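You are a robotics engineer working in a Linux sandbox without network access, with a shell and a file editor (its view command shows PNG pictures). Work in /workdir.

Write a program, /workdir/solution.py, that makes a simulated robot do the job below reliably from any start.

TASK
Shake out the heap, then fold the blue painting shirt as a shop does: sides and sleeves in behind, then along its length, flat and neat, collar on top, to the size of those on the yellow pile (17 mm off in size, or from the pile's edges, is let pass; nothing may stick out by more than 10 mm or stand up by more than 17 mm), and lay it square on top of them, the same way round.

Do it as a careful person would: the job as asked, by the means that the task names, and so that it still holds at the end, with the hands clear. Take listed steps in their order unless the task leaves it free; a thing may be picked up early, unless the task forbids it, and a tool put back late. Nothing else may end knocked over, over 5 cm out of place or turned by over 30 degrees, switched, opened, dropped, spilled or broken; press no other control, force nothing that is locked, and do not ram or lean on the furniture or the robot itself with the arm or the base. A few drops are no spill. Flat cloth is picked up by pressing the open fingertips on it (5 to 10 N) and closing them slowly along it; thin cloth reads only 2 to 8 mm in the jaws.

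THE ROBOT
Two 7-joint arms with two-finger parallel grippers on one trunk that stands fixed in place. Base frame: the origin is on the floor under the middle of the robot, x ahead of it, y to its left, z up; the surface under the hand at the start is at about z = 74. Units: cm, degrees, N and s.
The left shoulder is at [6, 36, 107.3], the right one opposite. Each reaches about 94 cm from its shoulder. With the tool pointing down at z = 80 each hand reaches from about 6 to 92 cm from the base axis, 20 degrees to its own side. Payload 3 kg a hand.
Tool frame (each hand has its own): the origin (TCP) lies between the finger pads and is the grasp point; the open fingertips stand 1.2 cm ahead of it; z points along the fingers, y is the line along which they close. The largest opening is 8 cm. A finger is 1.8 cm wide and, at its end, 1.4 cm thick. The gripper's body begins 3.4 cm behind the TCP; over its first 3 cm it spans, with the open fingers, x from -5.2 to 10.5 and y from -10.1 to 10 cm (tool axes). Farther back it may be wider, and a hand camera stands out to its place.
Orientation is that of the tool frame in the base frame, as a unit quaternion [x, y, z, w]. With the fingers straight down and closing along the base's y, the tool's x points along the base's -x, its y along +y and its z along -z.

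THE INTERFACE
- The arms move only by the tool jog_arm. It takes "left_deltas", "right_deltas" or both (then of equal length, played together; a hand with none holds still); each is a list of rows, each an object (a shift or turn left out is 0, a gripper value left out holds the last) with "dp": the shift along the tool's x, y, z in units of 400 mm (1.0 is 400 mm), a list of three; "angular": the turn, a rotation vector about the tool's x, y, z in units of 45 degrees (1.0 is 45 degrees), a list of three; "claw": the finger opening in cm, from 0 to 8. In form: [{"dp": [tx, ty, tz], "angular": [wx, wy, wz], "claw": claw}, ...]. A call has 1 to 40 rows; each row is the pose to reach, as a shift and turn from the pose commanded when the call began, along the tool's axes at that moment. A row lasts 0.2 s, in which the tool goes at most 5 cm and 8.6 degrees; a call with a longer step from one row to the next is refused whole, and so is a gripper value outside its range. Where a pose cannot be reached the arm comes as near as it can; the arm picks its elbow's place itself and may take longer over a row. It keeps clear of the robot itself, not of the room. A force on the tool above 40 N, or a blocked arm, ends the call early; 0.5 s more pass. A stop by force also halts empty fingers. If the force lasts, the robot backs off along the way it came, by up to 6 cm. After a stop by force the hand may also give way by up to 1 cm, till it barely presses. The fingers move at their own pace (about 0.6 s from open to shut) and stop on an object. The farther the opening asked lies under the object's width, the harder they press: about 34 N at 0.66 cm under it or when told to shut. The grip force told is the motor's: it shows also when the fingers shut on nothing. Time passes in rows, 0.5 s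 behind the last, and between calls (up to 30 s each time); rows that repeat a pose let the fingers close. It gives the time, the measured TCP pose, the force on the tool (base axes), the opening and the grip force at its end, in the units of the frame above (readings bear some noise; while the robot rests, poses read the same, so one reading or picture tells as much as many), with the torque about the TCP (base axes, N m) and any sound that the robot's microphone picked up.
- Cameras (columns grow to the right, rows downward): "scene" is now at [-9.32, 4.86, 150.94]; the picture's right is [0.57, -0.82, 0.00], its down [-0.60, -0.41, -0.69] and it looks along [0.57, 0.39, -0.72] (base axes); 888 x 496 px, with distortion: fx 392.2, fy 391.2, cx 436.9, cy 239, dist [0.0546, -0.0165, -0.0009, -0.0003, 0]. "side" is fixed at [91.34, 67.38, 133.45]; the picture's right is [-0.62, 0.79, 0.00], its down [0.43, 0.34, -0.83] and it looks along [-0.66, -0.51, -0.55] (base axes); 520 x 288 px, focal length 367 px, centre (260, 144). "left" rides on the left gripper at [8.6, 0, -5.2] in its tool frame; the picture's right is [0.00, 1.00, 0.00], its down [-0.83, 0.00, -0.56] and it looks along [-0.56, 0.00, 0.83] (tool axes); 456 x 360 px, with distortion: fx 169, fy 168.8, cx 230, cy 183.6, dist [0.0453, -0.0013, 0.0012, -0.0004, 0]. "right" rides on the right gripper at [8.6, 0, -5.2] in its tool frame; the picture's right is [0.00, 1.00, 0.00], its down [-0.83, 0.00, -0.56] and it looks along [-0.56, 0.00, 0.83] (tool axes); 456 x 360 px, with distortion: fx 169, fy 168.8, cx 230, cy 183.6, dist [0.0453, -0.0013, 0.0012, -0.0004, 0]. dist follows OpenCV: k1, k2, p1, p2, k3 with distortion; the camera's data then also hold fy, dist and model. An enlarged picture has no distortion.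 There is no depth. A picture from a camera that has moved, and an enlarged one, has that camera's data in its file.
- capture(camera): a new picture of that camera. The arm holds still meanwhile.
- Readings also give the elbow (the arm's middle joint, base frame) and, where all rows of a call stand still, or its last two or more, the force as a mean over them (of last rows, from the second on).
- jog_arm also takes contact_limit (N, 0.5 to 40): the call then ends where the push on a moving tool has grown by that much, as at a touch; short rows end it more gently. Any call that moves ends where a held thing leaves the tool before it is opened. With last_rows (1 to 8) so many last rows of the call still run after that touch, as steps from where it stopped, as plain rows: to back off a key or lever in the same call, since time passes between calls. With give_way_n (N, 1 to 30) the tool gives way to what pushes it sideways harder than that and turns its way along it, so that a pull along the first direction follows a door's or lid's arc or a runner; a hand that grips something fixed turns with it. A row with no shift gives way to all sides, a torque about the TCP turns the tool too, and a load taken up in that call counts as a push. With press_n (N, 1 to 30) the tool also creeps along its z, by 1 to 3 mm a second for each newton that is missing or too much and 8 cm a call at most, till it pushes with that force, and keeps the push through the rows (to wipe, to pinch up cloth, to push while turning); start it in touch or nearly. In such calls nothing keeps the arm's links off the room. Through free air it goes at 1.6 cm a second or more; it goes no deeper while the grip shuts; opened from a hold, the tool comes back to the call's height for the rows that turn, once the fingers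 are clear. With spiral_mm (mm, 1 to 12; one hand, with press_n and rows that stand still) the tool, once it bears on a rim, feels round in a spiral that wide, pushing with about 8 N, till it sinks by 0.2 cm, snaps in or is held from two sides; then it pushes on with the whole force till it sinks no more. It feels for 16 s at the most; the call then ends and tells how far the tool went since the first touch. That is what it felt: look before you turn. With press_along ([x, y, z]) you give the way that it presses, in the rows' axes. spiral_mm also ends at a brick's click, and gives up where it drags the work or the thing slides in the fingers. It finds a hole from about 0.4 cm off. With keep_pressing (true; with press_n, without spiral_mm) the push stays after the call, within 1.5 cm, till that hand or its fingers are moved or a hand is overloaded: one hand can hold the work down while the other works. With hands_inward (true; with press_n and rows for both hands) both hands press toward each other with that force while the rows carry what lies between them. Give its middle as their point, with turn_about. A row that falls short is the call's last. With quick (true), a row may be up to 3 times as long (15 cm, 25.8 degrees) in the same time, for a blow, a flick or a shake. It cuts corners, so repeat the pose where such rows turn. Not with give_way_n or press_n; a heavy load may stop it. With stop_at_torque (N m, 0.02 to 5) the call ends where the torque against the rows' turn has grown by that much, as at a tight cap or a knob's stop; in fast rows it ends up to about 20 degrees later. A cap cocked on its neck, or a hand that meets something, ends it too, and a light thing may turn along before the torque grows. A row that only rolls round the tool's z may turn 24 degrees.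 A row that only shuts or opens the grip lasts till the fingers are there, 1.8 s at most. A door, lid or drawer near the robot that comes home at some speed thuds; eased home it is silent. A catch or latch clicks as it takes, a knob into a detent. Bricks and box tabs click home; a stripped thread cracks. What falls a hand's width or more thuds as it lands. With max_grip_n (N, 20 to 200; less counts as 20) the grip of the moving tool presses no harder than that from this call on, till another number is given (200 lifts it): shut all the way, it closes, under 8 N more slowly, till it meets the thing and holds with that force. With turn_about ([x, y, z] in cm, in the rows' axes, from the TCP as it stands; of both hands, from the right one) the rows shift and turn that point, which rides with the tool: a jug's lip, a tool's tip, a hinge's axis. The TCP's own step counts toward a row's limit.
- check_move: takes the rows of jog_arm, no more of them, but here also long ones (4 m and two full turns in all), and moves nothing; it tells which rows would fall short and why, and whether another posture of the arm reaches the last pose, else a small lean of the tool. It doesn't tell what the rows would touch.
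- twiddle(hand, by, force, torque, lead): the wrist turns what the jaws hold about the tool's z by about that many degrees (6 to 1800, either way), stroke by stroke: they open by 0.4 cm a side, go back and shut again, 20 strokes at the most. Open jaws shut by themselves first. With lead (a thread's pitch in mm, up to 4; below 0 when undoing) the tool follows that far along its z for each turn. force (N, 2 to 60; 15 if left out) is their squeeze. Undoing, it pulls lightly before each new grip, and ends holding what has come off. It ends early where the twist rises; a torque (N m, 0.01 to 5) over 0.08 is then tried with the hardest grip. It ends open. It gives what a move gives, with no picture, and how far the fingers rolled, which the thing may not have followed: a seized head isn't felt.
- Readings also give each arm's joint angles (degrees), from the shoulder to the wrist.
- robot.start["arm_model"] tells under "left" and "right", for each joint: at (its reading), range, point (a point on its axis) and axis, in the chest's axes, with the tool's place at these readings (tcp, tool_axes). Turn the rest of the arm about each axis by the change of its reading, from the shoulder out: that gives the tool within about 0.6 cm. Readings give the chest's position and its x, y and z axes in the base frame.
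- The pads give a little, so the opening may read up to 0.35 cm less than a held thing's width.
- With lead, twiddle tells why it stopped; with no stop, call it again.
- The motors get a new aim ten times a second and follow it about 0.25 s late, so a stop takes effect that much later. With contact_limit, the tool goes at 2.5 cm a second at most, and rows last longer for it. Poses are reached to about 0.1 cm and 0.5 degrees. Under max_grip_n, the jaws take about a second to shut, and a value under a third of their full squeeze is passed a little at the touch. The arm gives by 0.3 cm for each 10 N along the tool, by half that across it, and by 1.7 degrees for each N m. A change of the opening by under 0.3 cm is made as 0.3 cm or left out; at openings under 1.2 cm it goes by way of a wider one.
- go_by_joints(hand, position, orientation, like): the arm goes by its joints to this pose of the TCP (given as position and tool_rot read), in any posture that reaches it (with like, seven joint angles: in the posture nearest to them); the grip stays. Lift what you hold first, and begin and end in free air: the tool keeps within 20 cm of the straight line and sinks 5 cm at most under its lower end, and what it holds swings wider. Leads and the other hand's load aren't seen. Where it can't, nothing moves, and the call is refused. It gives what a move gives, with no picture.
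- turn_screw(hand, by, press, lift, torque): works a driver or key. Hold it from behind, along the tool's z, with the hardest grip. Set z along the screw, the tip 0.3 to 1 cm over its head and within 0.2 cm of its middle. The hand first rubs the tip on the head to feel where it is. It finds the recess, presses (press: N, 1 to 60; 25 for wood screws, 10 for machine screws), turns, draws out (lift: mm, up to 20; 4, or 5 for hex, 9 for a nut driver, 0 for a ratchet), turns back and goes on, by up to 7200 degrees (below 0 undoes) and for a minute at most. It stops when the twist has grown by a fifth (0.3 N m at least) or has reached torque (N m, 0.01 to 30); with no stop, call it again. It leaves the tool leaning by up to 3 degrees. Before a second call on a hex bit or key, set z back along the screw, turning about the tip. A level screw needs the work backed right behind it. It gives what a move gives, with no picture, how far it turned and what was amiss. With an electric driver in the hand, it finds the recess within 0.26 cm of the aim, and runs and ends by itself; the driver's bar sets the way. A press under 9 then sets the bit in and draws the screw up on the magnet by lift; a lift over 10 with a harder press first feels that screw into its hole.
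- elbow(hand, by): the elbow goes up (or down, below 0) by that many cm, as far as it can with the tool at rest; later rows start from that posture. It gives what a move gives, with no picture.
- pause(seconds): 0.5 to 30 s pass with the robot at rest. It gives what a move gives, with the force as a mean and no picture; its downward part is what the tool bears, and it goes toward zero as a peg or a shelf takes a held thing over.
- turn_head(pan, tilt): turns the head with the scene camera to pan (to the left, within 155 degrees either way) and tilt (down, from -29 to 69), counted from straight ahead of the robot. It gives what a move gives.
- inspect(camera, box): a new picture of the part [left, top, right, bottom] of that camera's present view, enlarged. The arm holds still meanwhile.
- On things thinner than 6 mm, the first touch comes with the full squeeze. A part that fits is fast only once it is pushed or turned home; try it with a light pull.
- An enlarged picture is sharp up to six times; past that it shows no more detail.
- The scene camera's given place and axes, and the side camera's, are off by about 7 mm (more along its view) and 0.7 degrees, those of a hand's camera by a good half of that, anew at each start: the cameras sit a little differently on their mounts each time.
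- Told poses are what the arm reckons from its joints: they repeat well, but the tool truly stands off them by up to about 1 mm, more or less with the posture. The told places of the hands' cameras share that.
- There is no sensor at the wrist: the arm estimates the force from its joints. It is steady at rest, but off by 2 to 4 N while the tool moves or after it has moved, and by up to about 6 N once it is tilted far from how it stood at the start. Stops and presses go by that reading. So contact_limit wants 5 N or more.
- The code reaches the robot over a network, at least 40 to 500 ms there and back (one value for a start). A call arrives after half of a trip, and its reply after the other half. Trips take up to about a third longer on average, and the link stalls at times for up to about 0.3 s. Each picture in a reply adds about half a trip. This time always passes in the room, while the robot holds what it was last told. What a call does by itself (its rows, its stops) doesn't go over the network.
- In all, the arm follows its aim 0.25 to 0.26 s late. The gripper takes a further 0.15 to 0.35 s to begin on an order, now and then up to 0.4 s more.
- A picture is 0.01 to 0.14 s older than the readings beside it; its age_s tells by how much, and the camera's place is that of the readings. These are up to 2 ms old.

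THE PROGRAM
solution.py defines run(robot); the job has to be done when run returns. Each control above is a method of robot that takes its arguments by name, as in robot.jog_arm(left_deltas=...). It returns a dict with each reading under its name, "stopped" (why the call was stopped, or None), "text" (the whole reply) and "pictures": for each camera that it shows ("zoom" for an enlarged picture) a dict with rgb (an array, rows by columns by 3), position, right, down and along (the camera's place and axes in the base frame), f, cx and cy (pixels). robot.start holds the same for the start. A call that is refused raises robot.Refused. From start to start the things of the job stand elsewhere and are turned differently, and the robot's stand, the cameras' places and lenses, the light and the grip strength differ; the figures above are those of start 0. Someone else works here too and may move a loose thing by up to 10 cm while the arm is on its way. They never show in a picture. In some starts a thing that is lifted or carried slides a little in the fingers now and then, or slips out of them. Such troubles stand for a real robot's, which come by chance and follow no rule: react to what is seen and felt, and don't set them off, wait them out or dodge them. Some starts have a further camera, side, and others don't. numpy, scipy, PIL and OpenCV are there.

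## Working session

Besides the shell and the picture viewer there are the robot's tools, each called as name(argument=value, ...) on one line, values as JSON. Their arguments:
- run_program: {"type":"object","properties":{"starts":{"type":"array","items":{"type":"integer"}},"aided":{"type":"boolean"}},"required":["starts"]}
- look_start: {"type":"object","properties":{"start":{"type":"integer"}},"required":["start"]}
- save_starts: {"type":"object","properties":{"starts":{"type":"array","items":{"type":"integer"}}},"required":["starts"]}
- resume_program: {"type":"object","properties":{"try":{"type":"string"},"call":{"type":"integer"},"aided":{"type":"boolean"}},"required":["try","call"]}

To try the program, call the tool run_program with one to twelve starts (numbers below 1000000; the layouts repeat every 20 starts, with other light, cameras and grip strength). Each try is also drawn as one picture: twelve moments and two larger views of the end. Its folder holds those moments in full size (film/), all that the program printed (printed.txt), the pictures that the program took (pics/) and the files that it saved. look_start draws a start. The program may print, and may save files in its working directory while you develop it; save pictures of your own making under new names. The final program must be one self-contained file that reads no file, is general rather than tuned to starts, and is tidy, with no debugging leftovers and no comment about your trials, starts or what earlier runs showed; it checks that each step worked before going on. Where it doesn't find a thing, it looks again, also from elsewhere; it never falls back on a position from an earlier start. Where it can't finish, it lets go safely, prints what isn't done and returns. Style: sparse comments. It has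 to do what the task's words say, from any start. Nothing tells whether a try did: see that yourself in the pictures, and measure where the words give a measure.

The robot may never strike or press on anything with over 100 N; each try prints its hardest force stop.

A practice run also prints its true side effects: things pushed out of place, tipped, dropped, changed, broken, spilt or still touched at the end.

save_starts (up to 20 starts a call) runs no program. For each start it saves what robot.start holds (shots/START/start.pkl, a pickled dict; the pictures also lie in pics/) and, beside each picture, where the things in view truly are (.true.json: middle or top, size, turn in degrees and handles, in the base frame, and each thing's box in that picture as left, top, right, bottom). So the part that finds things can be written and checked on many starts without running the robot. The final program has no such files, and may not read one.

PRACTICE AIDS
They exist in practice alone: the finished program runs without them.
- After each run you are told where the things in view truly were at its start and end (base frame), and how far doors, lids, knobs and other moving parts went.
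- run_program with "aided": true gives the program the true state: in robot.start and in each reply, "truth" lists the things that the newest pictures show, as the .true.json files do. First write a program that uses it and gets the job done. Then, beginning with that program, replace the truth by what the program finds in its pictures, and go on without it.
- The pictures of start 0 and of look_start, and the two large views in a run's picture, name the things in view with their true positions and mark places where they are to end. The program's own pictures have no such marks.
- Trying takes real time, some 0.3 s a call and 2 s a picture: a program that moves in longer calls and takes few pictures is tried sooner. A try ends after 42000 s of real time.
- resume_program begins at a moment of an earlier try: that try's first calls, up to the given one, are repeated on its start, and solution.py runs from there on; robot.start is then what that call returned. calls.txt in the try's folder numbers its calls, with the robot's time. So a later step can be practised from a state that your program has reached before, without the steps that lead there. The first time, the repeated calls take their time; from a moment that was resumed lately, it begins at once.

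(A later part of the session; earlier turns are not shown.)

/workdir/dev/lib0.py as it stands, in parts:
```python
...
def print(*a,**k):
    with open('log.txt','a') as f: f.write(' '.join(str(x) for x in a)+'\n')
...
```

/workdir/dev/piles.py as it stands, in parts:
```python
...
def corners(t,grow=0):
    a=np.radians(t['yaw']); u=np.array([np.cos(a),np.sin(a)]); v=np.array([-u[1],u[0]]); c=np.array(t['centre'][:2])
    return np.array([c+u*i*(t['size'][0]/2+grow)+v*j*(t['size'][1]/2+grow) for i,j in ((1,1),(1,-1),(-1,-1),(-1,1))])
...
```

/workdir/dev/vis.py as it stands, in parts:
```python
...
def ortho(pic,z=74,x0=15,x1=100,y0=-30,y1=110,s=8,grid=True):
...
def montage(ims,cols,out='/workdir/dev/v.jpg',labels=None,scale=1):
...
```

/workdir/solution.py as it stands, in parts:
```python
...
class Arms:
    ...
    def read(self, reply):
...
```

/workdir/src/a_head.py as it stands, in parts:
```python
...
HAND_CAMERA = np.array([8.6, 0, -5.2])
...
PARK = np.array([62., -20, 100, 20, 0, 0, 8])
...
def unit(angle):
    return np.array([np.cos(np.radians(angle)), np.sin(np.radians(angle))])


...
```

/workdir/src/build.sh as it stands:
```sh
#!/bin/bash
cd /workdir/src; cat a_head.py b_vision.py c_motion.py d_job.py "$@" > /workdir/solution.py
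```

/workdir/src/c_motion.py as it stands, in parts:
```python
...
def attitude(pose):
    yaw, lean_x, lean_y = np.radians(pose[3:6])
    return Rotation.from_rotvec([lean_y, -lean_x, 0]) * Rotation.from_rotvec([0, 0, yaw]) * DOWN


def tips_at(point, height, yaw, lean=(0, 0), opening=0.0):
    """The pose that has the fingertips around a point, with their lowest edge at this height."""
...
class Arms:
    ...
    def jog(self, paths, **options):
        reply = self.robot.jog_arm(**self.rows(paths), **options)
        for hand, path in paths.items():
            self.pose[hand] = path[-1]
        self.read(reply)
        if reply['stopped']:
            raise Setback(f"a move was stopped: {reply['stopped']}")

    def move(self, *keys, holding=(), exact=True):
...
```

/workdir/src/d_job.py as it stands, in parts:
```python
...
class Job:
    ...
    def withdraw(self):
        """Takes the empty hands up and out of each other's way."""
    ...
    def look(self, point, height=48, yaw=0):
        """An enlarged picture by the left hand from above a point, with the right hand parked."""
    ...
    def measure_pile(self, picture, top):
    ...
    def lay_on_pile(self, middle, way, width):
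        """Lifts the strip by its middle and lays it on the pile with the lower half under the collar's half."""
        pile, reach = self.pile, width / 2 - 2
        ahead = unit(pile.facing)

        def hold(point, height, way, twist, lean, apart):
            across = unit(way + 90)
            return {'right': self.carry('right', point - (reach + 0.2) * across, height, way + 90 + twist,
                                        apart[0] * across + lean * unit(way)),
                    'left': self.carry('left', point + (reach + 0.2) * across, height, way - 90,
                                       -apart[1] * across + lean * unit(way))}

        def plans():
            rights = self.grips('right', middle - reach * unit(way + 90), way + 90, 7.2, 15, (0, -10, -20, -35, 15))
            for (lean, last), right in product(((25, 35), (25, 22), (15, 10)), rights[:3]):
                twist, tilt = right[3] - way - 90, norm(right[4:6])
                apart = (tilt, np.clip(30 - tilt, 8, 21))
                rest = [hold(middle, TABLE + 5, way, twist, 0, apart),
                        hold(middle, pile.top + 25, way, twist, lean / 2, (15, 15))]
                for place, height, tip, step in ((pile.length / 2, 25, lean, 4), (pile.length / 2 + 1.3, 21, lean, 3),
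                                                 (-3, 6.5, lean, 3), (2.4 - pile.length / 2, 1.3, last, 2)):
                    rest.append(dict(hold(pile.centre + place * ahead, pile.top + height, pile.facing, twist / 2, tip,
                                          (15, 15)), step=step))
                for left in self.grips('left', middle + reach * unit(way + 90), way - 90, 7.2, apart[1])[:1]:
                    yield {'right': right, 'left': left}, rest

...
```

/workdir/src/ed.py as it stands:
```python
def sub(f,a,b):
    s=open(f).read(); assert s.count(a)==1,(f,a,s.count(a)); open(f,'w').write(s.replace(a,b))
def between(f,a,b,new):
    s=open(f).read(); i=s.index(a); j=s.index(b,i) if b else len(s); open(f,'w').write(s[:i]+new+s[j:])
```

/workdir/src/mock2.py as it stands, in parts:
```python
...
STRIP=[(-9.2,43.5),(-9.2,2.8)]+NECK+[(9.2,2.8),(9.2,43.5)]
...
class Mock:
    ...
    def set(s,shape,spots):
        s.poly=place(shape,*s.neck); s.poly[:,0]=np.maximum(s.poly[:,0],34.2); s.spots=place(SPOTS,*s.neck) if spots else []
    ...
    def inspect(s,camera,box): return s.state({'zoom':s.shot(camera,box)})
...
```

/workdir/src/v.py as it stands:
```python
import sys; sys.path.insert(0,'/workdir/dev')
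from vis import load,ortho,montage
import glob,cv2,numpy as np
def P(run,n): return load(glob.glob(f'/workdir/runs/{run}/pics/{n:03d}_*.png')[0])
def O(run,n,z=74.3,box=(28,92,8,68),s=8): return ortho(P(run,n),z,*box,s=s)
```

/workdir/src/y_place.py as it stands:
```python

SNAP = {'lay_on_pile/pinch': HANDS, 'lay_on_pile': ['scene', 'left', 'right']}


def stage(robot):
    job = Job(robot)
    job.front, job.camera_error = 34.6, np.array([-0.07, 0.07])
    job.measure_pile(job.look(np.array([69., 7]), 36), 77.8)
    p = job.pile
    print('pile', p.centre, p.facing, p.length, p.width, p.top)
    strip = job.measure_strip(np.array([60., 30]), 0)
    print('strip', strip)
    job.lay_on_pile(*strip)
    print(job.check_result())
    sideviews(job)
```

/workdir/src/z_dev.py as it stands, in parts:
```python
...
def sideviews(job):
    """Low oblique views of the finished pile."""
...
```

View /workdir/dev/v.jpg

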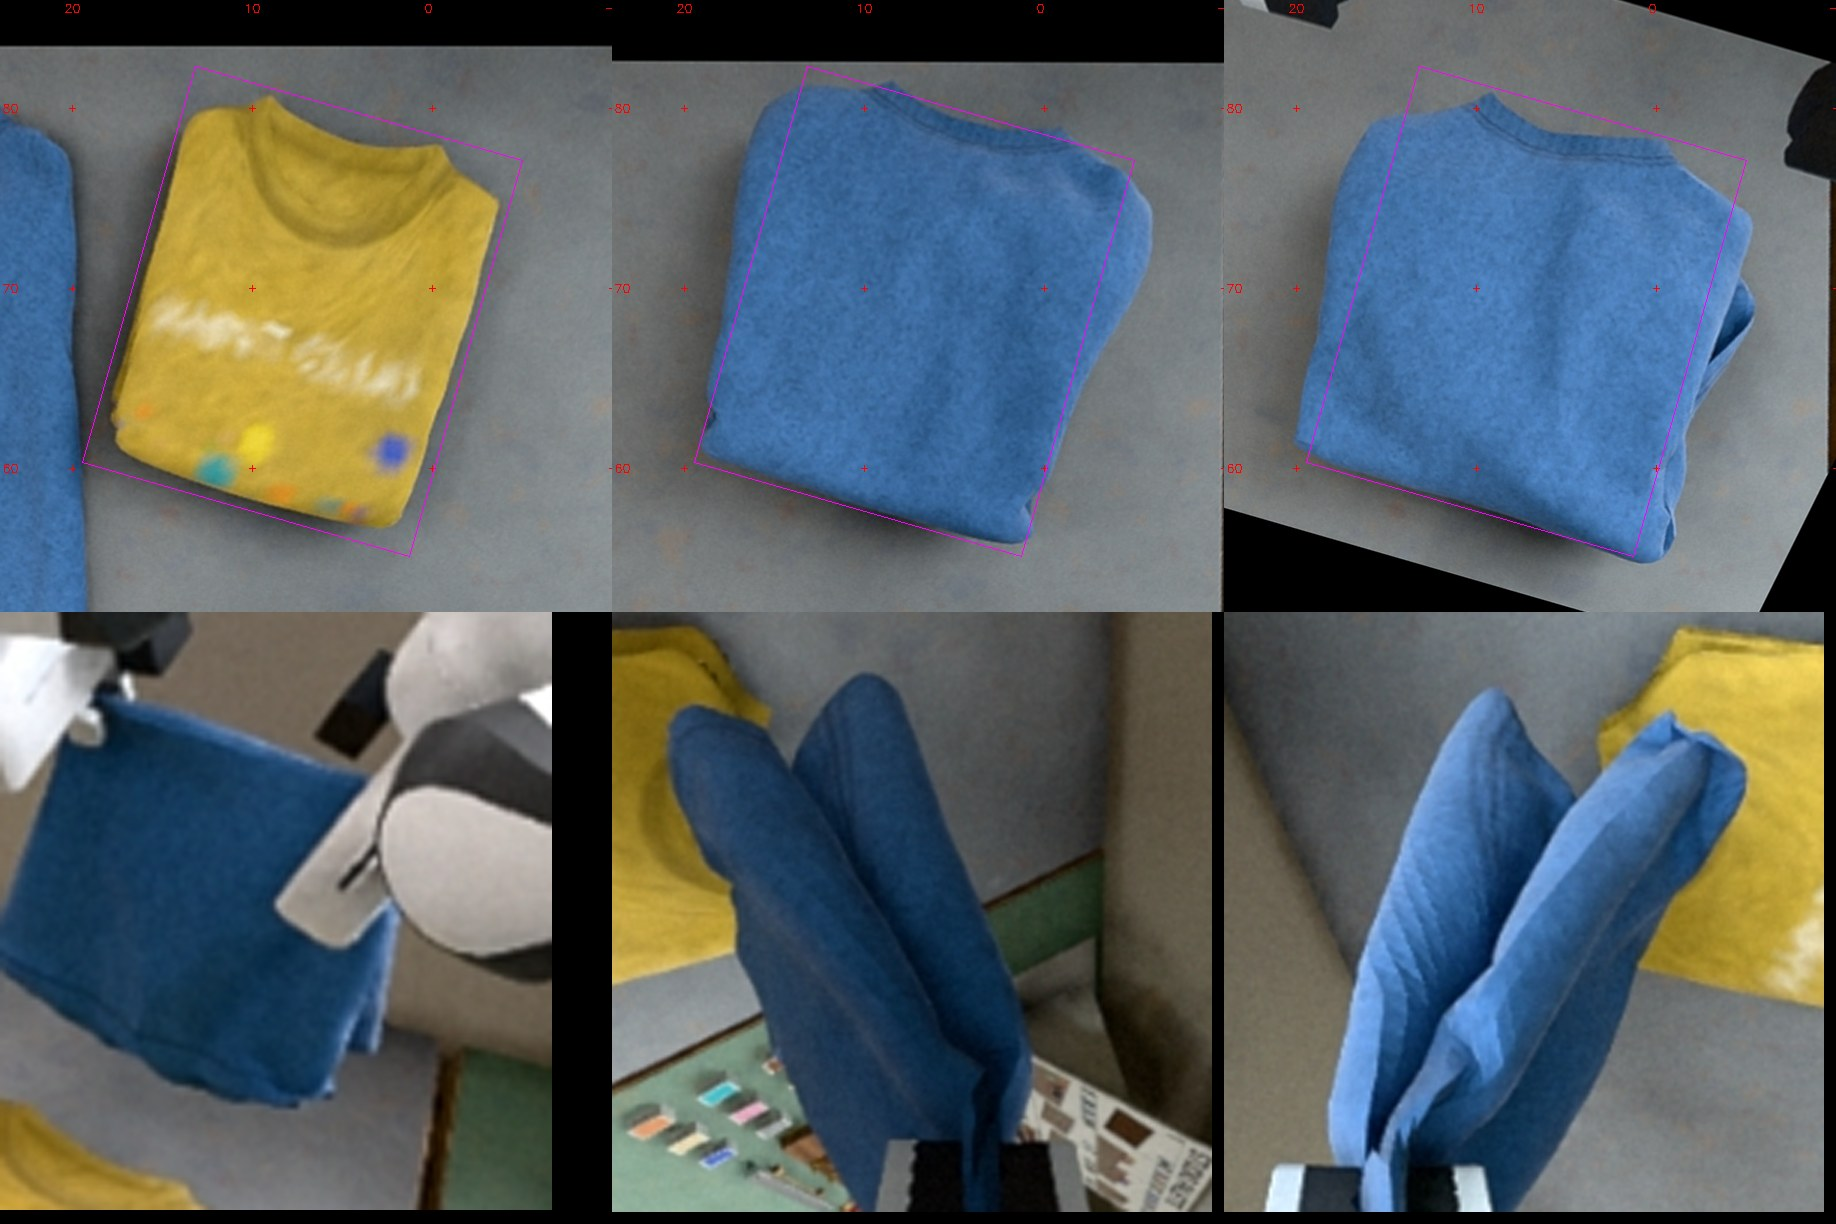

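```bash
cd /workdir/src; python3 - <<'E'
from ed import *
sub('d_job.py',"pile, reach = self.pile, width / 2 - 2\n","pile, reach = self.pile, width / 2 - 4.2\n")
sub('d_job.py',"apart = (tilt, np.clip(30 - tilt, 8, 21))","apart = (tilt, np.clip(34 - tilt, 8, 24))")
s=open('d_job.py').read().replace("(15, 15)","(17, 17)"); open('d_job.py','w').write(s)
sub('y_place.py',"""    job.measure_pile(job.look(np.array([69., 7]), 36), 77.8)
    p = job.pile
    print('pile', p.centre, p.facing, p.length, p.width, p.top)
""","""    job.measure_pile(job.look(np.array([69., 7]), 36), 77.8)
""")
sub('y_place.py',"    sideviews(job)\n","")
E
./build.sh z_dev.py y_place.py; cat > t4.py <<'E'
from mock2 import *
g={}; exec(compile(open('/workdir/solution.py').read(),'solution.py','exec'),g)
m=Mock(9); m.neck=(np.array([81.,30]),0); m.set(STRIP,True); g['run'](m); print(m.warn)
E
python3 t4.py | cut -c1-190 | grep -v snap
```

```text
#1 t=3.5 r=0 look | l [70.4,9.1,102.3] w8.00 F[0,0,0] q[18,-5,97] | r [62.0,-20.0,100.0] w8.00 F[0,0,0] q[-10,2,53] 
  #2 inspect left look
#3 t=5.9 r=1 measure_strip/see_shirt/look | l [66.4,30.0,114.3] w8.00 F[0,0,0] q[12,-2,102] | r [62.0,-20.0,100.0] w8.00 F[0,0,0] q[-8,2,53] 
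  #4 inspect left measure_strip/see_shirt/look
strip (array([57.56423612, 29.74999477]), np.float32(1.9073486e-05), np.float64(18.700000000000745))
#6 t=11.1 r=1 lay_on_pile/descend | l [57.6,35.6,76.4] w7.20 F[0,0,0] q[11,40,30] | r [57.6,24.3,76.3] w7.20 F[0,0,0] q[8,-2,47] 
#7 t=19.9 r=2 lay_on_pile/pinch | l [57.6,35.6,76.4] w0.40 F[0,0,0] q[9,41,30] | r [57.6,24.3,76.3] w0.40 F[0,0,0] q[6,1,47] 
#10 t=24.4 r=2 lay_on_pile | l [81.3,9.1,104.7] w0.40 F[0,0,0] q[10,16,40] | r [78.2,-1.6,104.7] w0.40 F[0,0,0] q[-6,-1,32] 
#14 t=29.0 r=2 lay_on_pile | l [61.4,14.8,81.1] w0.40 F[0,0,0] q[52,30,-24] | r [58.3,4.1,81.1] w0.40 F[0,0,0] q[-38,-3,-11] 
#18 t=31.6 r=2 lay_on_pile | l [57.5,15.9,90.1] w3.00 F[0,0,0] q[63,27,-17] | r [54.5,5.2,90.1] w3.00 F[0,0,0] q[-50,-2,-3] 
#22 t=37.6 r=2 check_result/look | l [70.0,9.1,102.3] w8.00 F[0,0,0] q[10,0,96] | r [62.0,-20.0,100.0] w8.00 F[0,0,0] q[-30,7,54] 
  #23 inspect left check_result/look
None
[]
```

resume_program(try="015_start9", call=98, aided=true)

```text
start 9: the program ran to its end; ended at 208 s after 23 calls; force stops 0; side effects: none; picture: runs/018_start9/film.png
truly, at the start (base frame, cm): blue painting shirt middle [56.6, 37.8, 77.0], its own corners (two of the hem, then the upper outer ends) [[63.7, 38.6, 74.2], [58.2, 37.9, 74.1], [53.0, 47.9, 74.1], [62.6, 30.2, 74.1]], the middle of its top edge [48.0, 40.4, 74.4], 20% lying open; folded yellow painting shirt middle [68.7, 7.2, 77.1], turned -106.0 degrees
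truly, at the end (base frame, cm): blue painting shirt middle [67.9, 8.0, 79.8], its own corners (two of the hem, then the upper outer ends) [[72.6, 0.9, 79.0], [75.6, 13.0, 79.3], [74.0, 6.3, 78.8], [72.6, 5.0, 78.6]], the middle of its top edge [78.9, 5.3, 78.7], 29% lying open; folded yellow painting shirt middle [69.1, 7.0, 77.1], turned -106.0 degrees; teal paint pan middle [60.5, -19.5, 74.7], turned -86.0 degrees; pink paint pan middle [60.5, -24.7, 74.7], turned -93.0 degrees; brown paint pan middle [67.0, -19.5, 74.7], turned -92.0 degrees; yellow paint pan middle [67.0, -24.7, 74.7], turned -90.0 degrees; orange paint pan middle [54.0, -19.5, 74.7], turned -89.0 degrees; beige paint pan middle [54.0, -24.7, 74.7], turned -87.0 degrees; grey paint pan middle [60.5, -29.9, 74.7], turned -91.0 degrees; folded yellow painting shirt middle [69.9, 7.1, 75.0], turned -109.0 degrees; black paint pan middle [67.0, -29.9, 74.7], turned -88.0 degrees; purple paint pan middle [73.5, -19.5, 74.7], turned -89.0 degrees; green paint pan middle [73.5, -24.7, 74.7], turned -87.0 degrees; blue paint pan middle [54.0, -29.9, 74.7], turned -94.0 degrees; red paint pan middle [73.5, -29.9, 74.7], turned -94.0 degrees; walnut palette block middle [66.5, -47.5, 75.9], turned -90.0 degrees
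#1 t=175.2 r=6 look | l [70.4,9.2,102.2] w7.98 F[-1,1,2] q[16,-4,98] | r [61.9,-20.0,100.0] w7.96 F[0,0,0] q[32,-8,54] 
  #2 inspect left look
     truth corners=[[40.3,41.2,75.4],[39.9,20.1,74.9],[78.3,21.2,75.2],[79.2,39.4,74.7]] own_corners=[[38.8,21.8,74.2],[39.7,37.1,74.1],[72.4,28.9,74.1],[70.0,30.0,74.7]] neck=[80.3,30.1,74.4] top_z=77.2
#3 t=178.3 r=12 measure_strip/see_shirt/look | l [66.5,29.9,114.2] w7.98 F[-2,0,1] q[13,-2,102] | r [62.1,-20.1,100.1] w7.96 F[-1,0,0] q[31,-8,53] 
  #4 inspect left measure_strip/see_shirt/look
     truth corners=[[40.3,41.2,75.4],[39.9,20.1,74.9],[78.3,21.2,75.2],[79.2,39.4,74.7]] own_corners=[[38.8,21.8,74.2],[39.7,37.1,74.1],[72.4,28.9,74.1],[70.0,30.0,74.7]] neck=[80.3,30.1,74.4] top_z=77.2
strip (array([58.05754855, 29.81046234]), np.float32(-0.24982452), np.float64(18.90000054511284))
#6 t=184.2 r=43 lay_on_pile/descend | l [58.1,35.9,76.4] w7.18 F[-1,0,0] q[19,31,28] | r [57.9,24.4,76.3] w7.15 F[-1,0,2] q[33,-32,51] 
#7 t=190.5 r=184 lay_on_pile/pinch | l [58.2,35.5,75.9] w0.78 F[-2,1,10] q[19,31,27] | r [57.9,24.7,75.7] w0.72 F[-1,-1,10] q[33,-32,51] 
  #8 snap left
  #9 snap right
#10 t=195.5 r=333 lay_on_pile | l [81.0,9.6,104.2] w0.73 F[-1,1,1] q[23,5,39] | r [78.0,-1.3,104.2] w0.69 F[-2,1,0] q[29,-34,37] 
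  #11 snap scene
  #12 snap left
  #13 snap right
#14 t=200.0 r=487 lay_on_pile | l [61.6,15.4,81.0] w0.73 F[-1,1,1] q[40,6,-23] | r [58.5,4.4,81.1] w0.69 F[-2,0,2] q[-8,-97,12] 
  #15 snap scene
  #16 snap left
  #17 snap right
#18 t=202.7 r=545 lay_on_pile | l [57.8,16.4,90.0] w3.03 F[-1,2,1] q[54,2,-17] | r [54.6,5.5,90.0] w2.98 F[-2,0,0] q[-5,-82,17] 
  #19 snap scene
  #20 snap left
  #21 snap right
#22 t=208.1 r=559 check_result/look | l [70.4,9.3,102.3] w8.00 F[-4,2,0] q[24,-9,97] | r [62.0,-19.9,100.1] w7.96 F[-1,0,1] q[10,-2,53] 
  #23 inspect left check_result/look
     truth corners=[[56.7,1.2,80.2],[75.4,-3.4,78.9],[80.6,15.4,78.1],[60.2,18.0,80.4]] own_corners=[[72.6,0.9,79.0],[75.6,13.0,79.3],[74.0,6.3,78.8],[72.6,5.0,78.6]] neck=[78.9,5.3,78.7] top_z=82.5
the edges lie [0.1 2.1 0.6 0.7] cm off those of the pile
```

```bash
cd /workdir/src; cat >> v.py <<'E'
from piles import P as PL, corners
import os
def NS(r): return sorted(int(f[:3]) for f in os.listdir('/workdir/runs/'+r+'/pics') if f.endswith('png'))
def onpile(r,n,z=79,s=16):
    k=int(r.split('start')[1])%20; c=np.round(PL[k]['centre']).astype(int); box=(c[0]-17,c[0]+17,c[1]-17,c[1]+17)
    im=ortho(P(r,n),z,*box,s=s,grid=False); C=corners(PL[k])
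    cv2.polylines(im,[np.c_[(box[3]-C[:,1])*s,(box[1]-C[:,0])*s].astype(np.int32)],True,(255,0,255)); return im
E
python3 -c "
from v import *
r='018_start9'; n=NS(r); print(n)
ims=[onpile(r,n[-1]),cv2.resize(P(r,n[-10])['rgb'][150:280,560:680],None,fx=4,fy=4,interpolation=cv2.INTER_CUBIC)]+[cv2.resize(P(r,k)['rgb'][40:300,100:360],None,fx=2,fy=2) for k in (n[-9],n[-8],n[-6],n[-5])]
montage(ims,3)"
```

```text
[128, 130, 132, 137, 138, 141, 142, 143, 145, 146, 147, 149, 150, 151, 153]
```

View /workdir/dev/v.jpg

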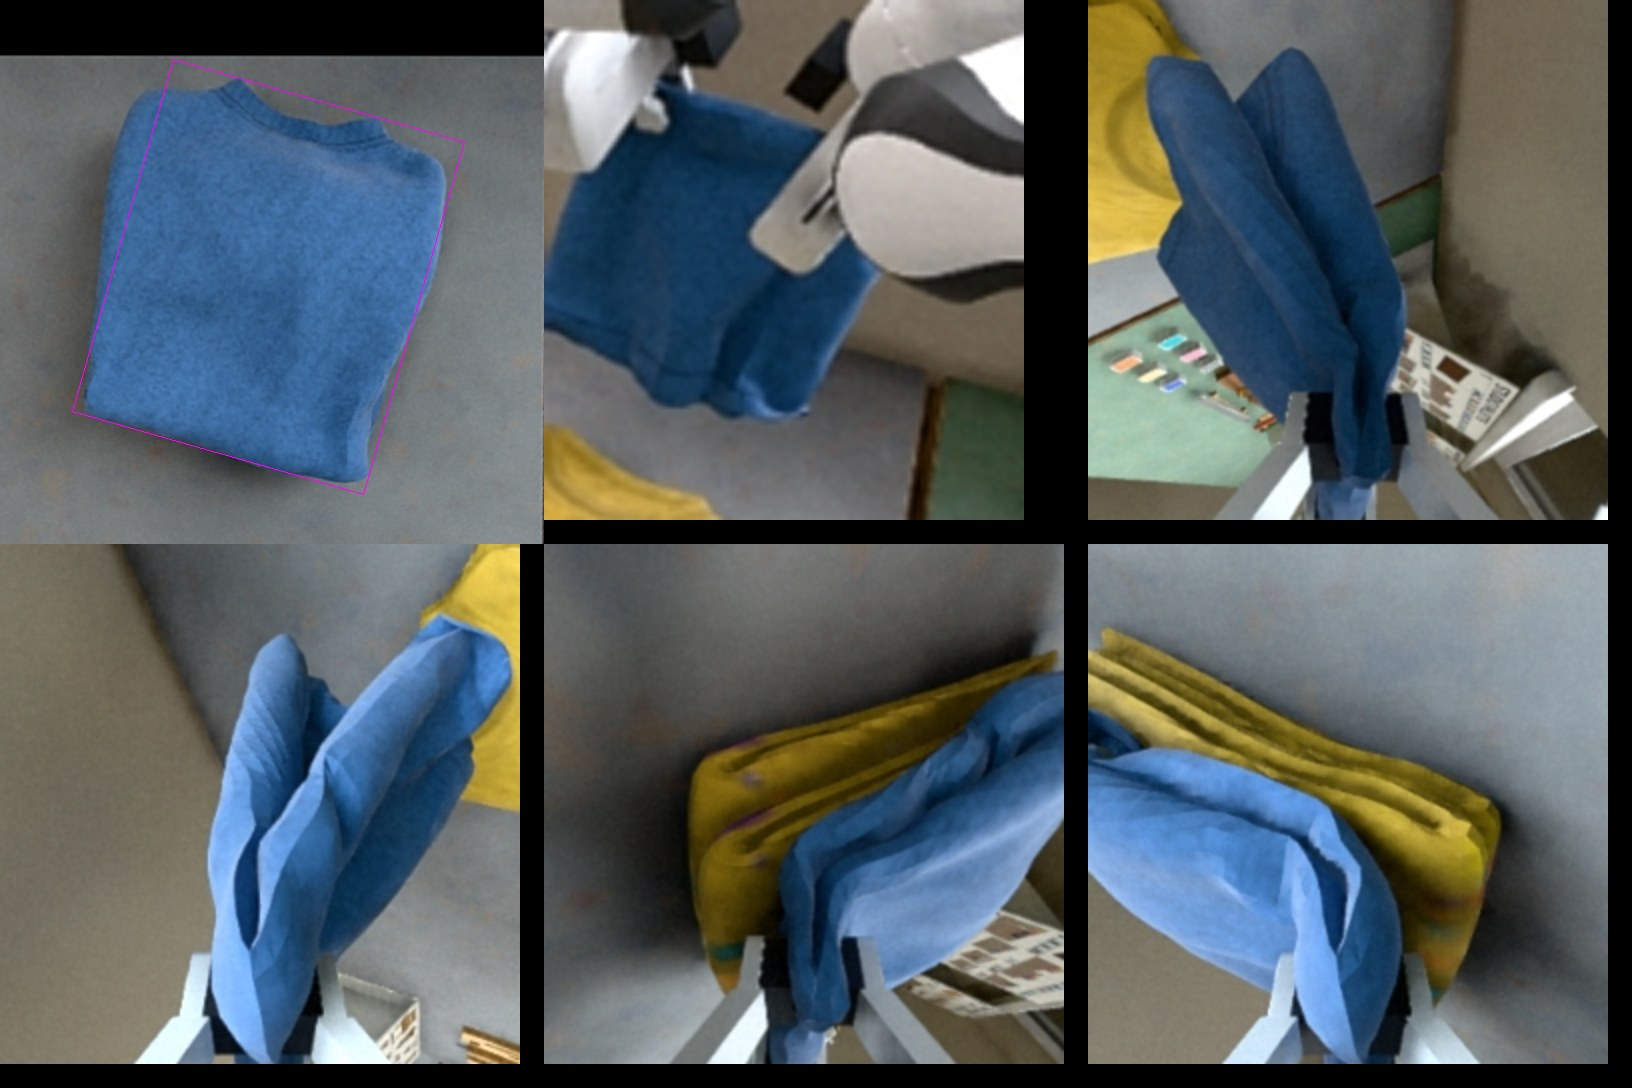

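```bash
cd /workdir/src; tail -2 ../runs/018_start9/calls.txt; cat >> z_dev.py <<'E'


def stereo(job, centre, top):
    for side in (-1, 1):
        pose = np.r_[centre + (0, 6 * side), top + 30, 0, -19, 0, 8].astype(float)
        pose[:3] -= attitude(pose).apply(HAND_CAMERA)
        job.arms.move(job.withdraw(), {'left': pose, 'right': PARK}, exact=False)
        job.robot.inspect(camera='left', box=[135 - 32 * side, 50, 325 - 32 * side, 220])
E
cat > y_pat.py <<'E'

SNAP = {}


def stage(robot):
    job = Job(robot)
    job.front = 34.6
    arms = job.arms
    c, f, top = np.array([69., 7.1]), -16, 78.2
    ahead, across = unit(f), unit(f + 90)
    stereo(job, c, top + 2)
    for lateral in (-4, 4):
        p = c - 9 * ahead + lateral * across
        arms.move({'left': tips_at(p, top + 6, f, (0, 0), 3)}, {'left': tips_at(p, top + 1.6, f, (0, 0), 3), 'step': 2})
        arms.jog({'left': [arms.pose['left']] * 4}, press_n=10)
        arms.move({'left': tips_at(p, top + 6, f, (0, 0), 3)})
    stereo(job, c, top + 2)
    for lateral in (-4, 4):
        keys = [{'left': tips_at(c + s * ahead + lateral * across, top + h, f, 20 * ahead, 3), 'step': 2.5}
                for s, h in ((-3, 6), (-3, 2.2), (-8, 1.6), (-13, 1.4), (-14, 6))]
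        arms.move(*keys)
    stereo(job, c, top + 2)
E
./build.sh z_dev.py y_pat.py; python3 t4.py | cut -c1-190 | grep -v snap | tail -22
```

```text
120 208.1 s jog_arm
121 208.1 s inspect
#1 t=3.9 r=0 stereo | l [72.4,2.5,101.7] w8.00 F[0,0,0] q[9,1,103] | r [62.0,-20.0,100.0] w8.00 F[0,0,0] q[-10,2,53] 
  #2 inspect left stereo
#3 t=5.7 r=0 stereo | l [74.4,13.4,102.2] w8.00 F[0,0,0] q[6,1,106] | r [62.0,-20.0,100.0] w8.00 F[0,0,0] q[-9,2,53] 
  #4 inspect left stereo
#5 t=8.5 r=0  | l [59.2,5.7,81.0] w3.00 F[0,0,0] q[6,-6,34] | r [62.0,-20.0,100.0] w8.00 F[0,0,0] q[-9,2,53] 
#6 t=12.3 r=0  | l [59.2,5.7,81.0] w3.00 F[0,0,0] q[5,-5,34] | r [62.0,-20.0,100.0] w8.00 F[0,0,0] q[-9,2,53] 
#7 t=13.2 r=0  | l [59.2,5.7,85.4] w3.00 F[0,0,0] q[6,-4,38] | r [62.0,-20.0,100.0] w8.00 F[0,0,0] q[-9,2,53] 
#8 t=14.9 r=0  | l [61.5,13.4,81.0] w3.00 F[0,0,0] q[4,-4,32] | r [62.0,-20.0,100.0] w8.00 F[0,0,0] q[-9,2,53] 
#9 t=18.7 r=0  | l [61.5,13.4,81.0] w3.00 F[0,0,0] q[3,-3,32] | r [62.0,-20.0,100.0] w8.00 F[0,0,0] q[-9,2,53] 
#10 t=19.6 r=0  | l [61.4,13.4,85.4] w3.00 F[0,0,0] q[4,-3,37] | r [62.0,-20.0,100.0] w8.00 F[0,0,0] q[-9,2,53] 
#11 t=21.9 r=0 stereo | l [72.4,2.5,101.7] w8.00 F[0,0,0] q[6,3,103] | r [62.0,-20.0,100.0] w8.00 F[0,0,0] q[-7,2,53] 
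  #12 inspect left stereo
#13 t=23.7 r=0 stereo | l [74.4,13.4,102.2] w8.00 F[0,0,0] q[5,1,106] | r [62.0,-20.0,100.0] w8.00 F[0,0,0] q[-6,1,53] 
  #14 inspect left stereo
#15 t=28.5 r=0  | l [54.1,7.2,85.6] w3.00 F[0,0,0] q[-11,-17,4] | r [62.0,-20.0,100.0] w8.00 F[0,0,0] q[-6,1,53] 
#16 t=32.4 r=1  | l [56.3,14.9,85.6] w3.00 F[0,0,0] q[-5,-13,2] | r [62.0,-20.0,100.0] w8.00 F[0,0,0] q[-6,1,53] 
#17 t=35.1 r=1 stereo | l [72.4,2.5,101.7] w8.00 F[0,0,0] q[5,4,104] | r [62.0,-20.0,100.0] w8.00 F[0,0,0] q[-5,1,53] 
  #18 inspect left stereo
#19 t=36.9 r=1 stereo | l [74.4,13.4,102.2] w8.00 F[0,0,0] q[4,2,106] | r [62.0,-20.0,100.0] w8.00 F[0,0,0] q[-4,1,53] 
  #20 inspect left stereo
["SHORT stage/stereo/call {'left': (3.5, 5.0, 15, [22.0, 62.0, 9.0, 27.0, 1.0, 103.0, 27.0])}", "SHORT stage/stereo/call {'left': (1.1, 1.0, 3, [15.0, 58.0, 6.0, 33.0, 1.0, 106.0, 19.0])}", 
```

```bash
cd /workdir/src; sed -i 's/pose = np.r_\[centre + (0, 6 \* side), top + 30, 0, -19, 0, 8\]/pose = np.r_[centre + (-4, 6 * side), top + 30, 0, -12, 0, 8]/' z_dev.py; ./build.sh z_dev.py y_pat.py; python3 t4.py | cut -c1-190 | grep -v snap | tail -3
```

```text
#19 t=36.3 r=1 stereo | l [72.3,13.1,103.3] w8.00 F[0,0,0] q[-2,5,88] | r [62.0,-20.0,100.0] w8.00 F[0,0,0] q[-4,1,53] 
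  #20 inspect left stereo
[]
```

resume_program(try="018_start9", call=121, aided=true)

```text
start 9: the program ran to its end; ended at 240 s after 20 calls; force stops 0; side effects: none; picture: runs/019_start9/film.png
truly, at the start (base frame, cm): blue painting shirt middle [56.6, 37.8, 77.0], its own corners (two of the hem, then the upper outer ends) [[63.7, 38.6, 74.2], [58.2, 37.9, 74.1], [53.0, 47.9, 74.1], [62.6, 30.2, 74.1]], the middle of its top edge [48.0, 40.4, 74.4], 20% lying open; folded yellow painting shirt middle [68.7, 7.2, 77.1], turned -106.0 degrees
truly, at the end (base frame, cm): blue painting shirt middle [67.9, 8.0, 79.7], its own corners (two of the hem, then the upper outer ends) [[72.5, 0.9, 79.0], [75.5, 13.1, 79.3], [74.0, 6.3, 78.8], [72.6, 5.0, 78.6]], the middle of its top edge [78.8, 5.4, 78.7], 30% lying open; teal paint pan middle [60.5, -19.5, 74.7], turned -86.0 degrees; pink paint pan middle [60.5, -24.7, 74.7], turned -93.0 degrees; brown paint pan middle [67.0, -19.5, 74.7], turned -92.0 degrees; yellow paint pan middle [67.0, -24.7, 74.7], turned -90.0 degrees; orange paint pan middle [54.0, -19.5, 74.7], turned -89.0 degrees; beige paint pan middle [54.0, -24.7, 74.7], turned -87.0 degrees; grey paint pan middle [60.5, -29.9, 74.7], turned -91.0 degrees; folded yellow painting shirt middle [69.1, 7.0, 77.1], turned -106.0 degrees; black paint pan middle [67.0, -29.9, 74.7], turned -88.0 degrees; purple paint pan middle [73.5, -19.5, 74.7], turned -89.0 degrees; green paint pan middle [73.5, -24.7, 74.7], turned -87.0 degrees; blue paint pan middle [54.0, -29.9, 74.7], turned -94.0 degrees; folded yellow painting shirt middle [69.9, 7.1, 75.0], turned -109.0 degrees; red paint pan middle [73.5, -29.9,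 74.7], turned -94.0 degrees; walnut palette block middle [66.5, -47.5, 75.9], turned -90.0 degrees
8.1],[60.2,18.0,80.4]] own_corners=[[72.6,0.9,79.0],[75.6,13.0,79.3],[74.0,6.3,78.8],[72.6,5.0,78.6]] neck=[78.9,5.3,78.7] top_z=82.5
#5 t=215.2 r=456  | l [59.3,5.8,81.0] w2.97 F[0,0,2] q[16,-16,35] | r [62.0,-20.0,100.0] w7.96 F[-2,0,0] q[10,-2,53] 
#6 t=216.6 r=481  | l [59.2,5.8,80.4] w2.98 F[-2,-1,4] q[15,-16,34] | r [62.0,-20.0,100.0] w7.96 F[-2,0,0] q[10,-2,53] 
#7 t=217.5 r=497  | l [59.2,5.8,85.2] w2.97 F[-1,0,-1] q[17,-14,39] | r [62.0,-20.0,100.0] w7.96 F[-2,0,0] q[10,-2,53] 
#8 t=219.1 r=506  | l [61.5,13.4,81.0] w2.97 F[-1,0,1] q[14,-14,33] | r [61.9,-20.0,100.0] w7.96 F[-1,-1,0] q[10,-2,53] 
#9 t=220.5 r=530  | l [61.5,13.4,80.2] w2.95 F[-1,-1,8] q[14,-15,32] | r [61.9,-20.0,100.0] w7.96 F[-1,-1,0] q[10,-2,53] 
#10 t=221.4 r=544  | l [61.4,13.5,85.0] w2.97 F[-1,1,1] q[16,-12,37] | r [62.0,-20.0,100.0] w7.96 F[-1,0,0] q[10,-2,53] 
#11 t=223.8 r=549 stereo | l [72.0,1.4,103.3] w8.00 F[-2,0,0] q[16,-7,99] | r [62.0,-19.9,100.0] w7.96 F[-1,0,0] q[10,-2,53] 
  #12 inspect left stereo
     truth corners=[[56.4,1.0,79.6],[75.4,-3.4,78.9],[80.5,15.4,78.1],[59.8,18.0,79.4]] own_corners=[[72.5,0.9,79.0],[75.6,13.0,79.3],[74.0,6.3,78.8],[72.6,5.0,78.6]] neck=[78.9,5.3,78.7] top_z=82.5
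#13 t=226.2 r=554 stereo | l [72.4,13.0,103.3] w8.00 F[-1,2,1] q[18,-7,88] | r [62.0,-20.0,100.0] w7.96 F[0,0,0] q[10,-2,54] 
  #14 inspect left stereo
     truth corners=[[56.4,1.0,79.6],[75.4,-3.4,78.9],[80.5,15.4,78.1],[59.8,18.0,79.4]] own_corners=[[72.5,0.9,79.0],[75.6,13.0,79.3],[74.0,6.3,78.8],[72.6,5.0,78.6]] neck=[78.9,5.3,78.7] top_z=82.5
#15 t=231.4 r=590  | l [54.1,7.2,85.7] w2.95 F[-1,1,0] q[-1,-34,6] | r [62.0,-20.0,100.0] w7.96 F[0,0,1] q[10,-2,54] 
#16 t=235.2 r=626  | l [56.4,15.0,85.6] w2.95 F[0,2,-1] q[3,-30,3] | r [62.0,-20.0,100.0] w7.96 F[-1,0,0] q[10,-2,54] 
#17 t=237.9 r=631 stereo | l [71.9,1.2,103.1] w7.96 F[-2,0,0] q[16,-8,98] | r [62.0,-20.0,100.0] w7.96 F[-1,-1,0] q[10,-2,54] 
  #18 inspect left stereo
     truth corners=[[56.3,1.1,79.5],[75.4,-3.3,78.9],[80.4,15.6,78.1],[59.7,18.1,79.1]] own_corners=[[72.5,0.9,79.0],[75.5,13.1,79.3],[74.0,6.3,78.8],[72.6,5.0,78.6]] neck=[78.8,5.4,78.7] top_z=82.4
#19 t=239.5 r=634 stereo | l [72.3,13.0,103.4] w7.96 F[-2,-1,1] q[15,-6,87] | r [62.0,-20.0,100.0] w7.96 F[-2,0,0] q[10,-2,53] 
  #20 inspect left stereo
     truth corners=[[56.3,1.1,79.5],[75.4,-3.3,78.9],[80.4,15.6,78.1],[59.7,18.1,79.1]] own_corners=[[72.5,0.9,79.0],[75.5,13.1,79.3],[74.0,6.3,78.8],[72.6,5.0,78.6]] neck=[78.8,5.4,78.7] top_z=82.4
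```

```bash
cd /workdir/src; cat >> v.py <<'E'
from vis import project
from scipy import ndimage as ndi
def hmap(a,b,c,z0,z1,half=15,s=8):
    box=(int(c[0]-half),int(c[0]+half),int(c[1]-half),int(c[1]+half)); zs=np.arange(z0,z1,.1); S=[]
    def hp(p,z):
        g=ortho(p,z,*box,s=s,grid=False).astype(np.float32).sum(2); g=np.log(g+10); return cv2.GaussianBlur(g,(0,0),.7)-cv2.GaussianBlur(g,(0,0),3)
    for z in zs:
        A,B=hp(a,z),hp(b,z); G=lambda x:cv2.GaussianBlur(x,(0,0),4.5)
        S.append(G(A*B)/np.sqrt(G(A*A)*G(B*B)+1e-12))
    S=np.array(S); H=zs[S.argmax(0)]; q=S.max(0)
    im=ortho(a,np.median(H[q>.4]),*box,s=s,grid=False); blue=(im[...,2].astype(int)-im[...,0]>40)
    ok=ndi.binary_erosion(blue,iterations=5)&(q>.3); H=ndi.median_filter(H,5)
    col=cv2.applyColorMap(np.clip((H-z0)/(z1-z0)*255,0,255).astype(np.uint8),cv2.COLORMAP_TURBO)[...,::-1].copy(); col[~ok]=im[~ok]//2
    col=cv2.resize(col,None,fx=2,fy=2)
    for i in range(16,H.shape[0],24):
        for j in range(16,H.shape[1],24):
            if ok[i,j]: cv2.putText(col,'%.1f'%(H[i,j]-z0),(2*j-12,2*i+4),0,.4,(0,0,0))
    return col,H[ok]
E
python3 -c "
from v import *
r='019_start9'; n=NS(r)[-6:]; ims=[]
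for i in (0,2,4):
    col,H=hmap(P(r,n[i]),P(r,n[i+1]),(69,7),78,84); ims.append(col); print(np.percentile(H,[10,50,90,99]).round(1))
montage(ims+[P(r,k)['rgb'] for k in n[::2]],3)"
```

```text
[79.2 80.2 81.4 81.7]
[79.4 80.6 81.8 83.8]
[79.6 80.8 82.1 83.9]
```

View /workdir/dev/v.jpg

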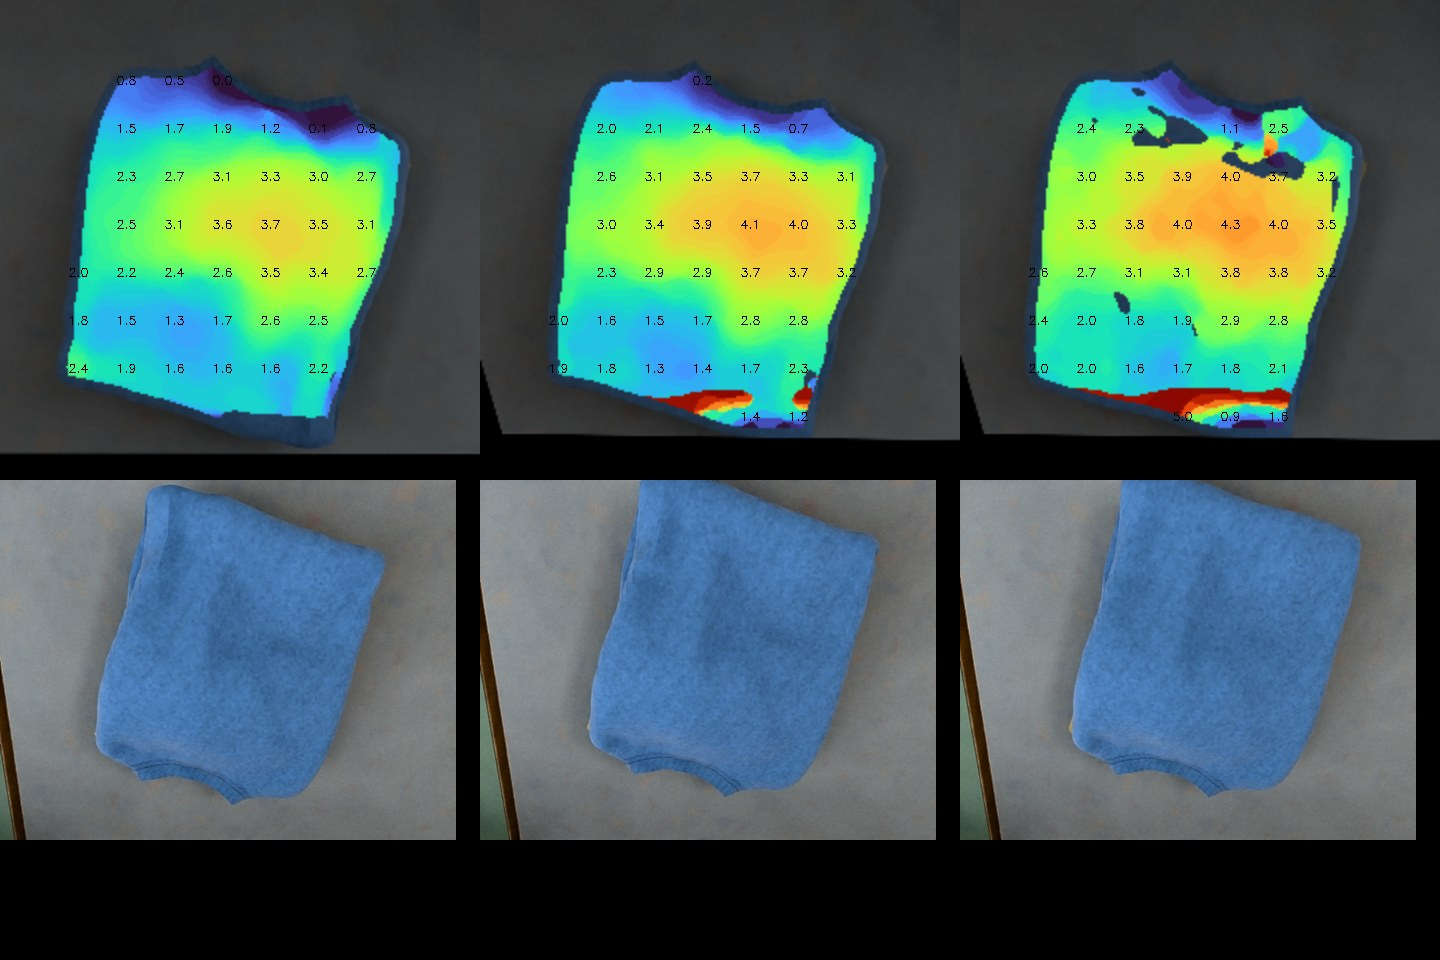

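```bash
cd /workdir/src; sed -i 's/top + 30, 0, -12, 0, 8/top + 30, 0, -15, 0, 8/; s/135 - 32 \* side, 50, 325 - 32 \* side, 220/125 - 32 * side, 35, 335 - 32 * side, 205/' z_dev.py; cat > y_pat.py <<'E'

SNAP = {}


def stage(robot):
    job = Job(robot)
    job.front = 34.6
    arms = job.arms
    c, f, top = np.array([69., 7.1]), -16, 78.2
    ahead, across = unit(f), unit(f + 90)
    keys = []
    for s, lateral in ((-2, 4.5), (2, 4.5), (6, 4.5), (6, -4.5), (2, -4.5), (-2, -4.5), (1, 0), (4.5, 0)):
        p = c + s * ahead + lateral * across
        keys += [{'left': tips_at(p, top + h, f, (0, 0), 3)} for h in (5, 1.0, 1.0, 5)]
    arms.move(*keys)
    stereo(job, c, top + 2)
    keys = [{'left': tips_at(c + 7 * ahead + lateral * across, top + h, f + 90, (0, 0), 3), 'step': step}
            for lateral, h, step in ((13.5, 6, 4.5), (13.5, -0.7, 4), (10.6, -0.7, 1), (10.6, -0.7, 1), (12.5, 0, 2), (12.5, 6, 4))]
    arms.move(*keys)
    stereo(job, c, top + 2)
    print(job.look(c, 36)['f'])
E
./build.sh z_dev.py y_pat.py; python3 t4.py | cut -c1-190 | grep -v snap | tail -3
```

```text
Setback: the left hand fell short

['GAP stage/call -4.6', 'GAP stage/call -2.3', "SHORT stage/stereo/call {'left': (0.9, 0.7, 9, [25.0, 64.0, 6.0, 21.0, 2.0, 107.0, 28.0])}", 'GAP stage/stereo/call -0.7', "SHORT stage/stereo
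```

resume_program(try="018_start9", call=121, aided=true)

```text
start 9: the program ran to its end; ended at 235 s after 12 calls; force stops 0; side effects: none; picture: runs/020_start9/film.png
truly, at the start (base frame, cm): blue painting shirt middle [56.6, 37.8, 77.0], its own corners (two of the hem, then the upper outer ends) [[63.7, 38.6, 74.2], [58.2, 37.9, 74.1], [53.0, 47.9, 74.1], [62.6, 30.2, 74.1]], the middle of its top edge [48.0, 40.4, 74.4], 20% lying open; folded yellow painting shirt middle [68.7, 7.2, 77.1], turned -106.0 degrees
truly, at the end (base frame, cm): blue painting shirt middle [68.0, 8.0, 79.3], its own corners (two of the hem, then the upper outer ends) [[73.1, 1.3, 78.9], [75.9, 12.9, 78.9], [74.1, 5.6, 78.3], [72.6, 4.9, 78.3]], the middle of its top edge [79.5, 5.5, 78.6], 30% lying open; folded yellow painting shirt middle [69.1, 7.0, 77.1], turned -106.0 degrees; teal paint pan middle [60.5, -19.5, 74.7], turned -86.0 degrees; pink paint pan middle [60.5, -24.7, 74.7], turned -93.0 degrees; brown paint pan middle [67.0, -19.5, 74.7], turned -92.0 degrees; yellow paint pan middle [67.0, -24.7, 74.7], turned -90.0 degrees; orange paint pan middle [54.0, -19.5, 74.7], turned -89.0 degrees; beige paint pan middle [54.0, -24.7, 74.7], turned -87.0 degrees; grey paint pan middle [60.5, -29.9, 74.7], turned -91.0 degrees; folded yellow painting shirt middle [69.9, 7.1, 75.0], turned -109.0 degrees; black paint pan middle [67.0, -29.9, 74.7], turned -88.0 degrees; purple paint pan middle [73.5, -19.5, 74.7], turned -89.0 degrees; green paint pan middle [73.5, -24.7, 74.7], turned -87.0 degrees; blue paint pan middle [54.0, -29.9, 74.7], turned -94.0 degrees; red paint pan middle [73.5, -29.9, 74.7], turned -94.0 degrees;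 walnut palette block middle [66.5, -47.5, 75.9], turned -90.0 degrees
#1 t=216.5 r=138  | l [73.2,5.9,84.4] w2.97 F[-1,0,1] q[23,-22,55] | r [62.0,-19.9,100.0] w7.96 F[0,0,0] q[10,-2,53] 
#2 t=219.4 r=145 stereo | l [72.1,1.8,101.9] w8.00 F[-1,2,1] q[20,-11,103] | r [62.1,-19.9,100.0] w7.96 F[0,-1,0] q[10,-2,53] 
  #3 inspect left stereo
     truth corners=[[56.4,1.1,79.9],[75.7,-3.4,78.9],[80.5,15.8,77.7],[60.1,18.0,80.3]] own_corners=[[73.1,1.3,78.9],[76.0,13.1,78.9],[74.1,5.6,78.3],[72.7,4.9,78.3]] neck=[79.5,5.5,78.6] top_z=81.3
#4 t=221.1 r=150 stereo | l [71.9,13.1,102.9] w8.00 F[-1,-2,0] q[11,-2,91] | r [62.0,-20.0,100.0] w7.96 F[0,0,0] q[10,-2,53] 
  #5 inspect left stereo
     truth corners=[[56.4,1.1,79.9],[75.7,-3.4,78.9],[80.5,15.8,77.7],[60.1,18.0,80.3]] own_corners=[[73.1,1.3,78.9],[76.0,13.1,78.9],[74.1,5.6,78.3],[72.7,4.9,78.3]] neck=[79.5,5.5,78.6] top_z=81.3
#6 t=226.1 r=201  | l [79.2,17.3,85.4] w2.95 F[-1,1,1] q[-4,4,57] | r [61.9,-20.0,100.0] w7.96 F[-1,0,-1] q[10,-2,53] 
#7 t=229.4 r=209 stereo | l [72.7,3.3,102.0] w7.96 F[-1,0,0] q[7,-1,107] | r [62.0,-20.0,100.0] w7.96 F[-1,0,0] q[10,-2,53] 
  #8 inspect left stereo
     truth corners=[[56.4,1.1,79.9],[75.7,-3.4,78.9],[80.8,14.8,78.1],[60.1,18.0,80.3]] own_corners=[[73.1,1.3,78.9],[75.9,12.9,78.9],[74.1,5.6,78.3],[72.6,4.9,78.3]] neck=[79.5,5.5,78.6] top_z=81.3
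#9 t=232.6 r=218 stereo | l [72.0,13.2,103.1] w7.96 F[0,1,1] q[-61,47,102] | r [62.0,-20.0,100.0] w7.96 F[-1,-1,0] q[10,-2,53] 
  #10 inspect left stereo
     truth corners=[[56.4,1.1,79.9],[75.7,-3.4,78.9],[80.8,14.8,78.1],[60.1,18.0,80.3]] own_corners=[[73.1,1.3,78.9],[75.9,12.9,78.9],[74.1,5.6,78.3],[72.6,4.9,78.3]] neck=[79.5,5.5,78.6] top_z=81.3
#11 t=234.4 r=224 look | l [70.3,9.2,102.2] w7.96 F[-1,0,1] q[-57,47,107] | r [62.0,-20.0,100.0] w7.96 F[-1,0,0] q[10,-2,53] 
  #12 inspect left look
     truth corners=[[56.4,1.1,79.9],[75.7,-3.4,78.9],[80.8,14.8,78.1],[60.1,18.0,80.3]] own_corners=[[73.1,1.3,78.9],[75.9,12.9,78.9],[74.1,5.6,78.3],[72.6,4.9,78.3]] neck=[79.5,5.5,78.6] top_z=81.3
279.7
```

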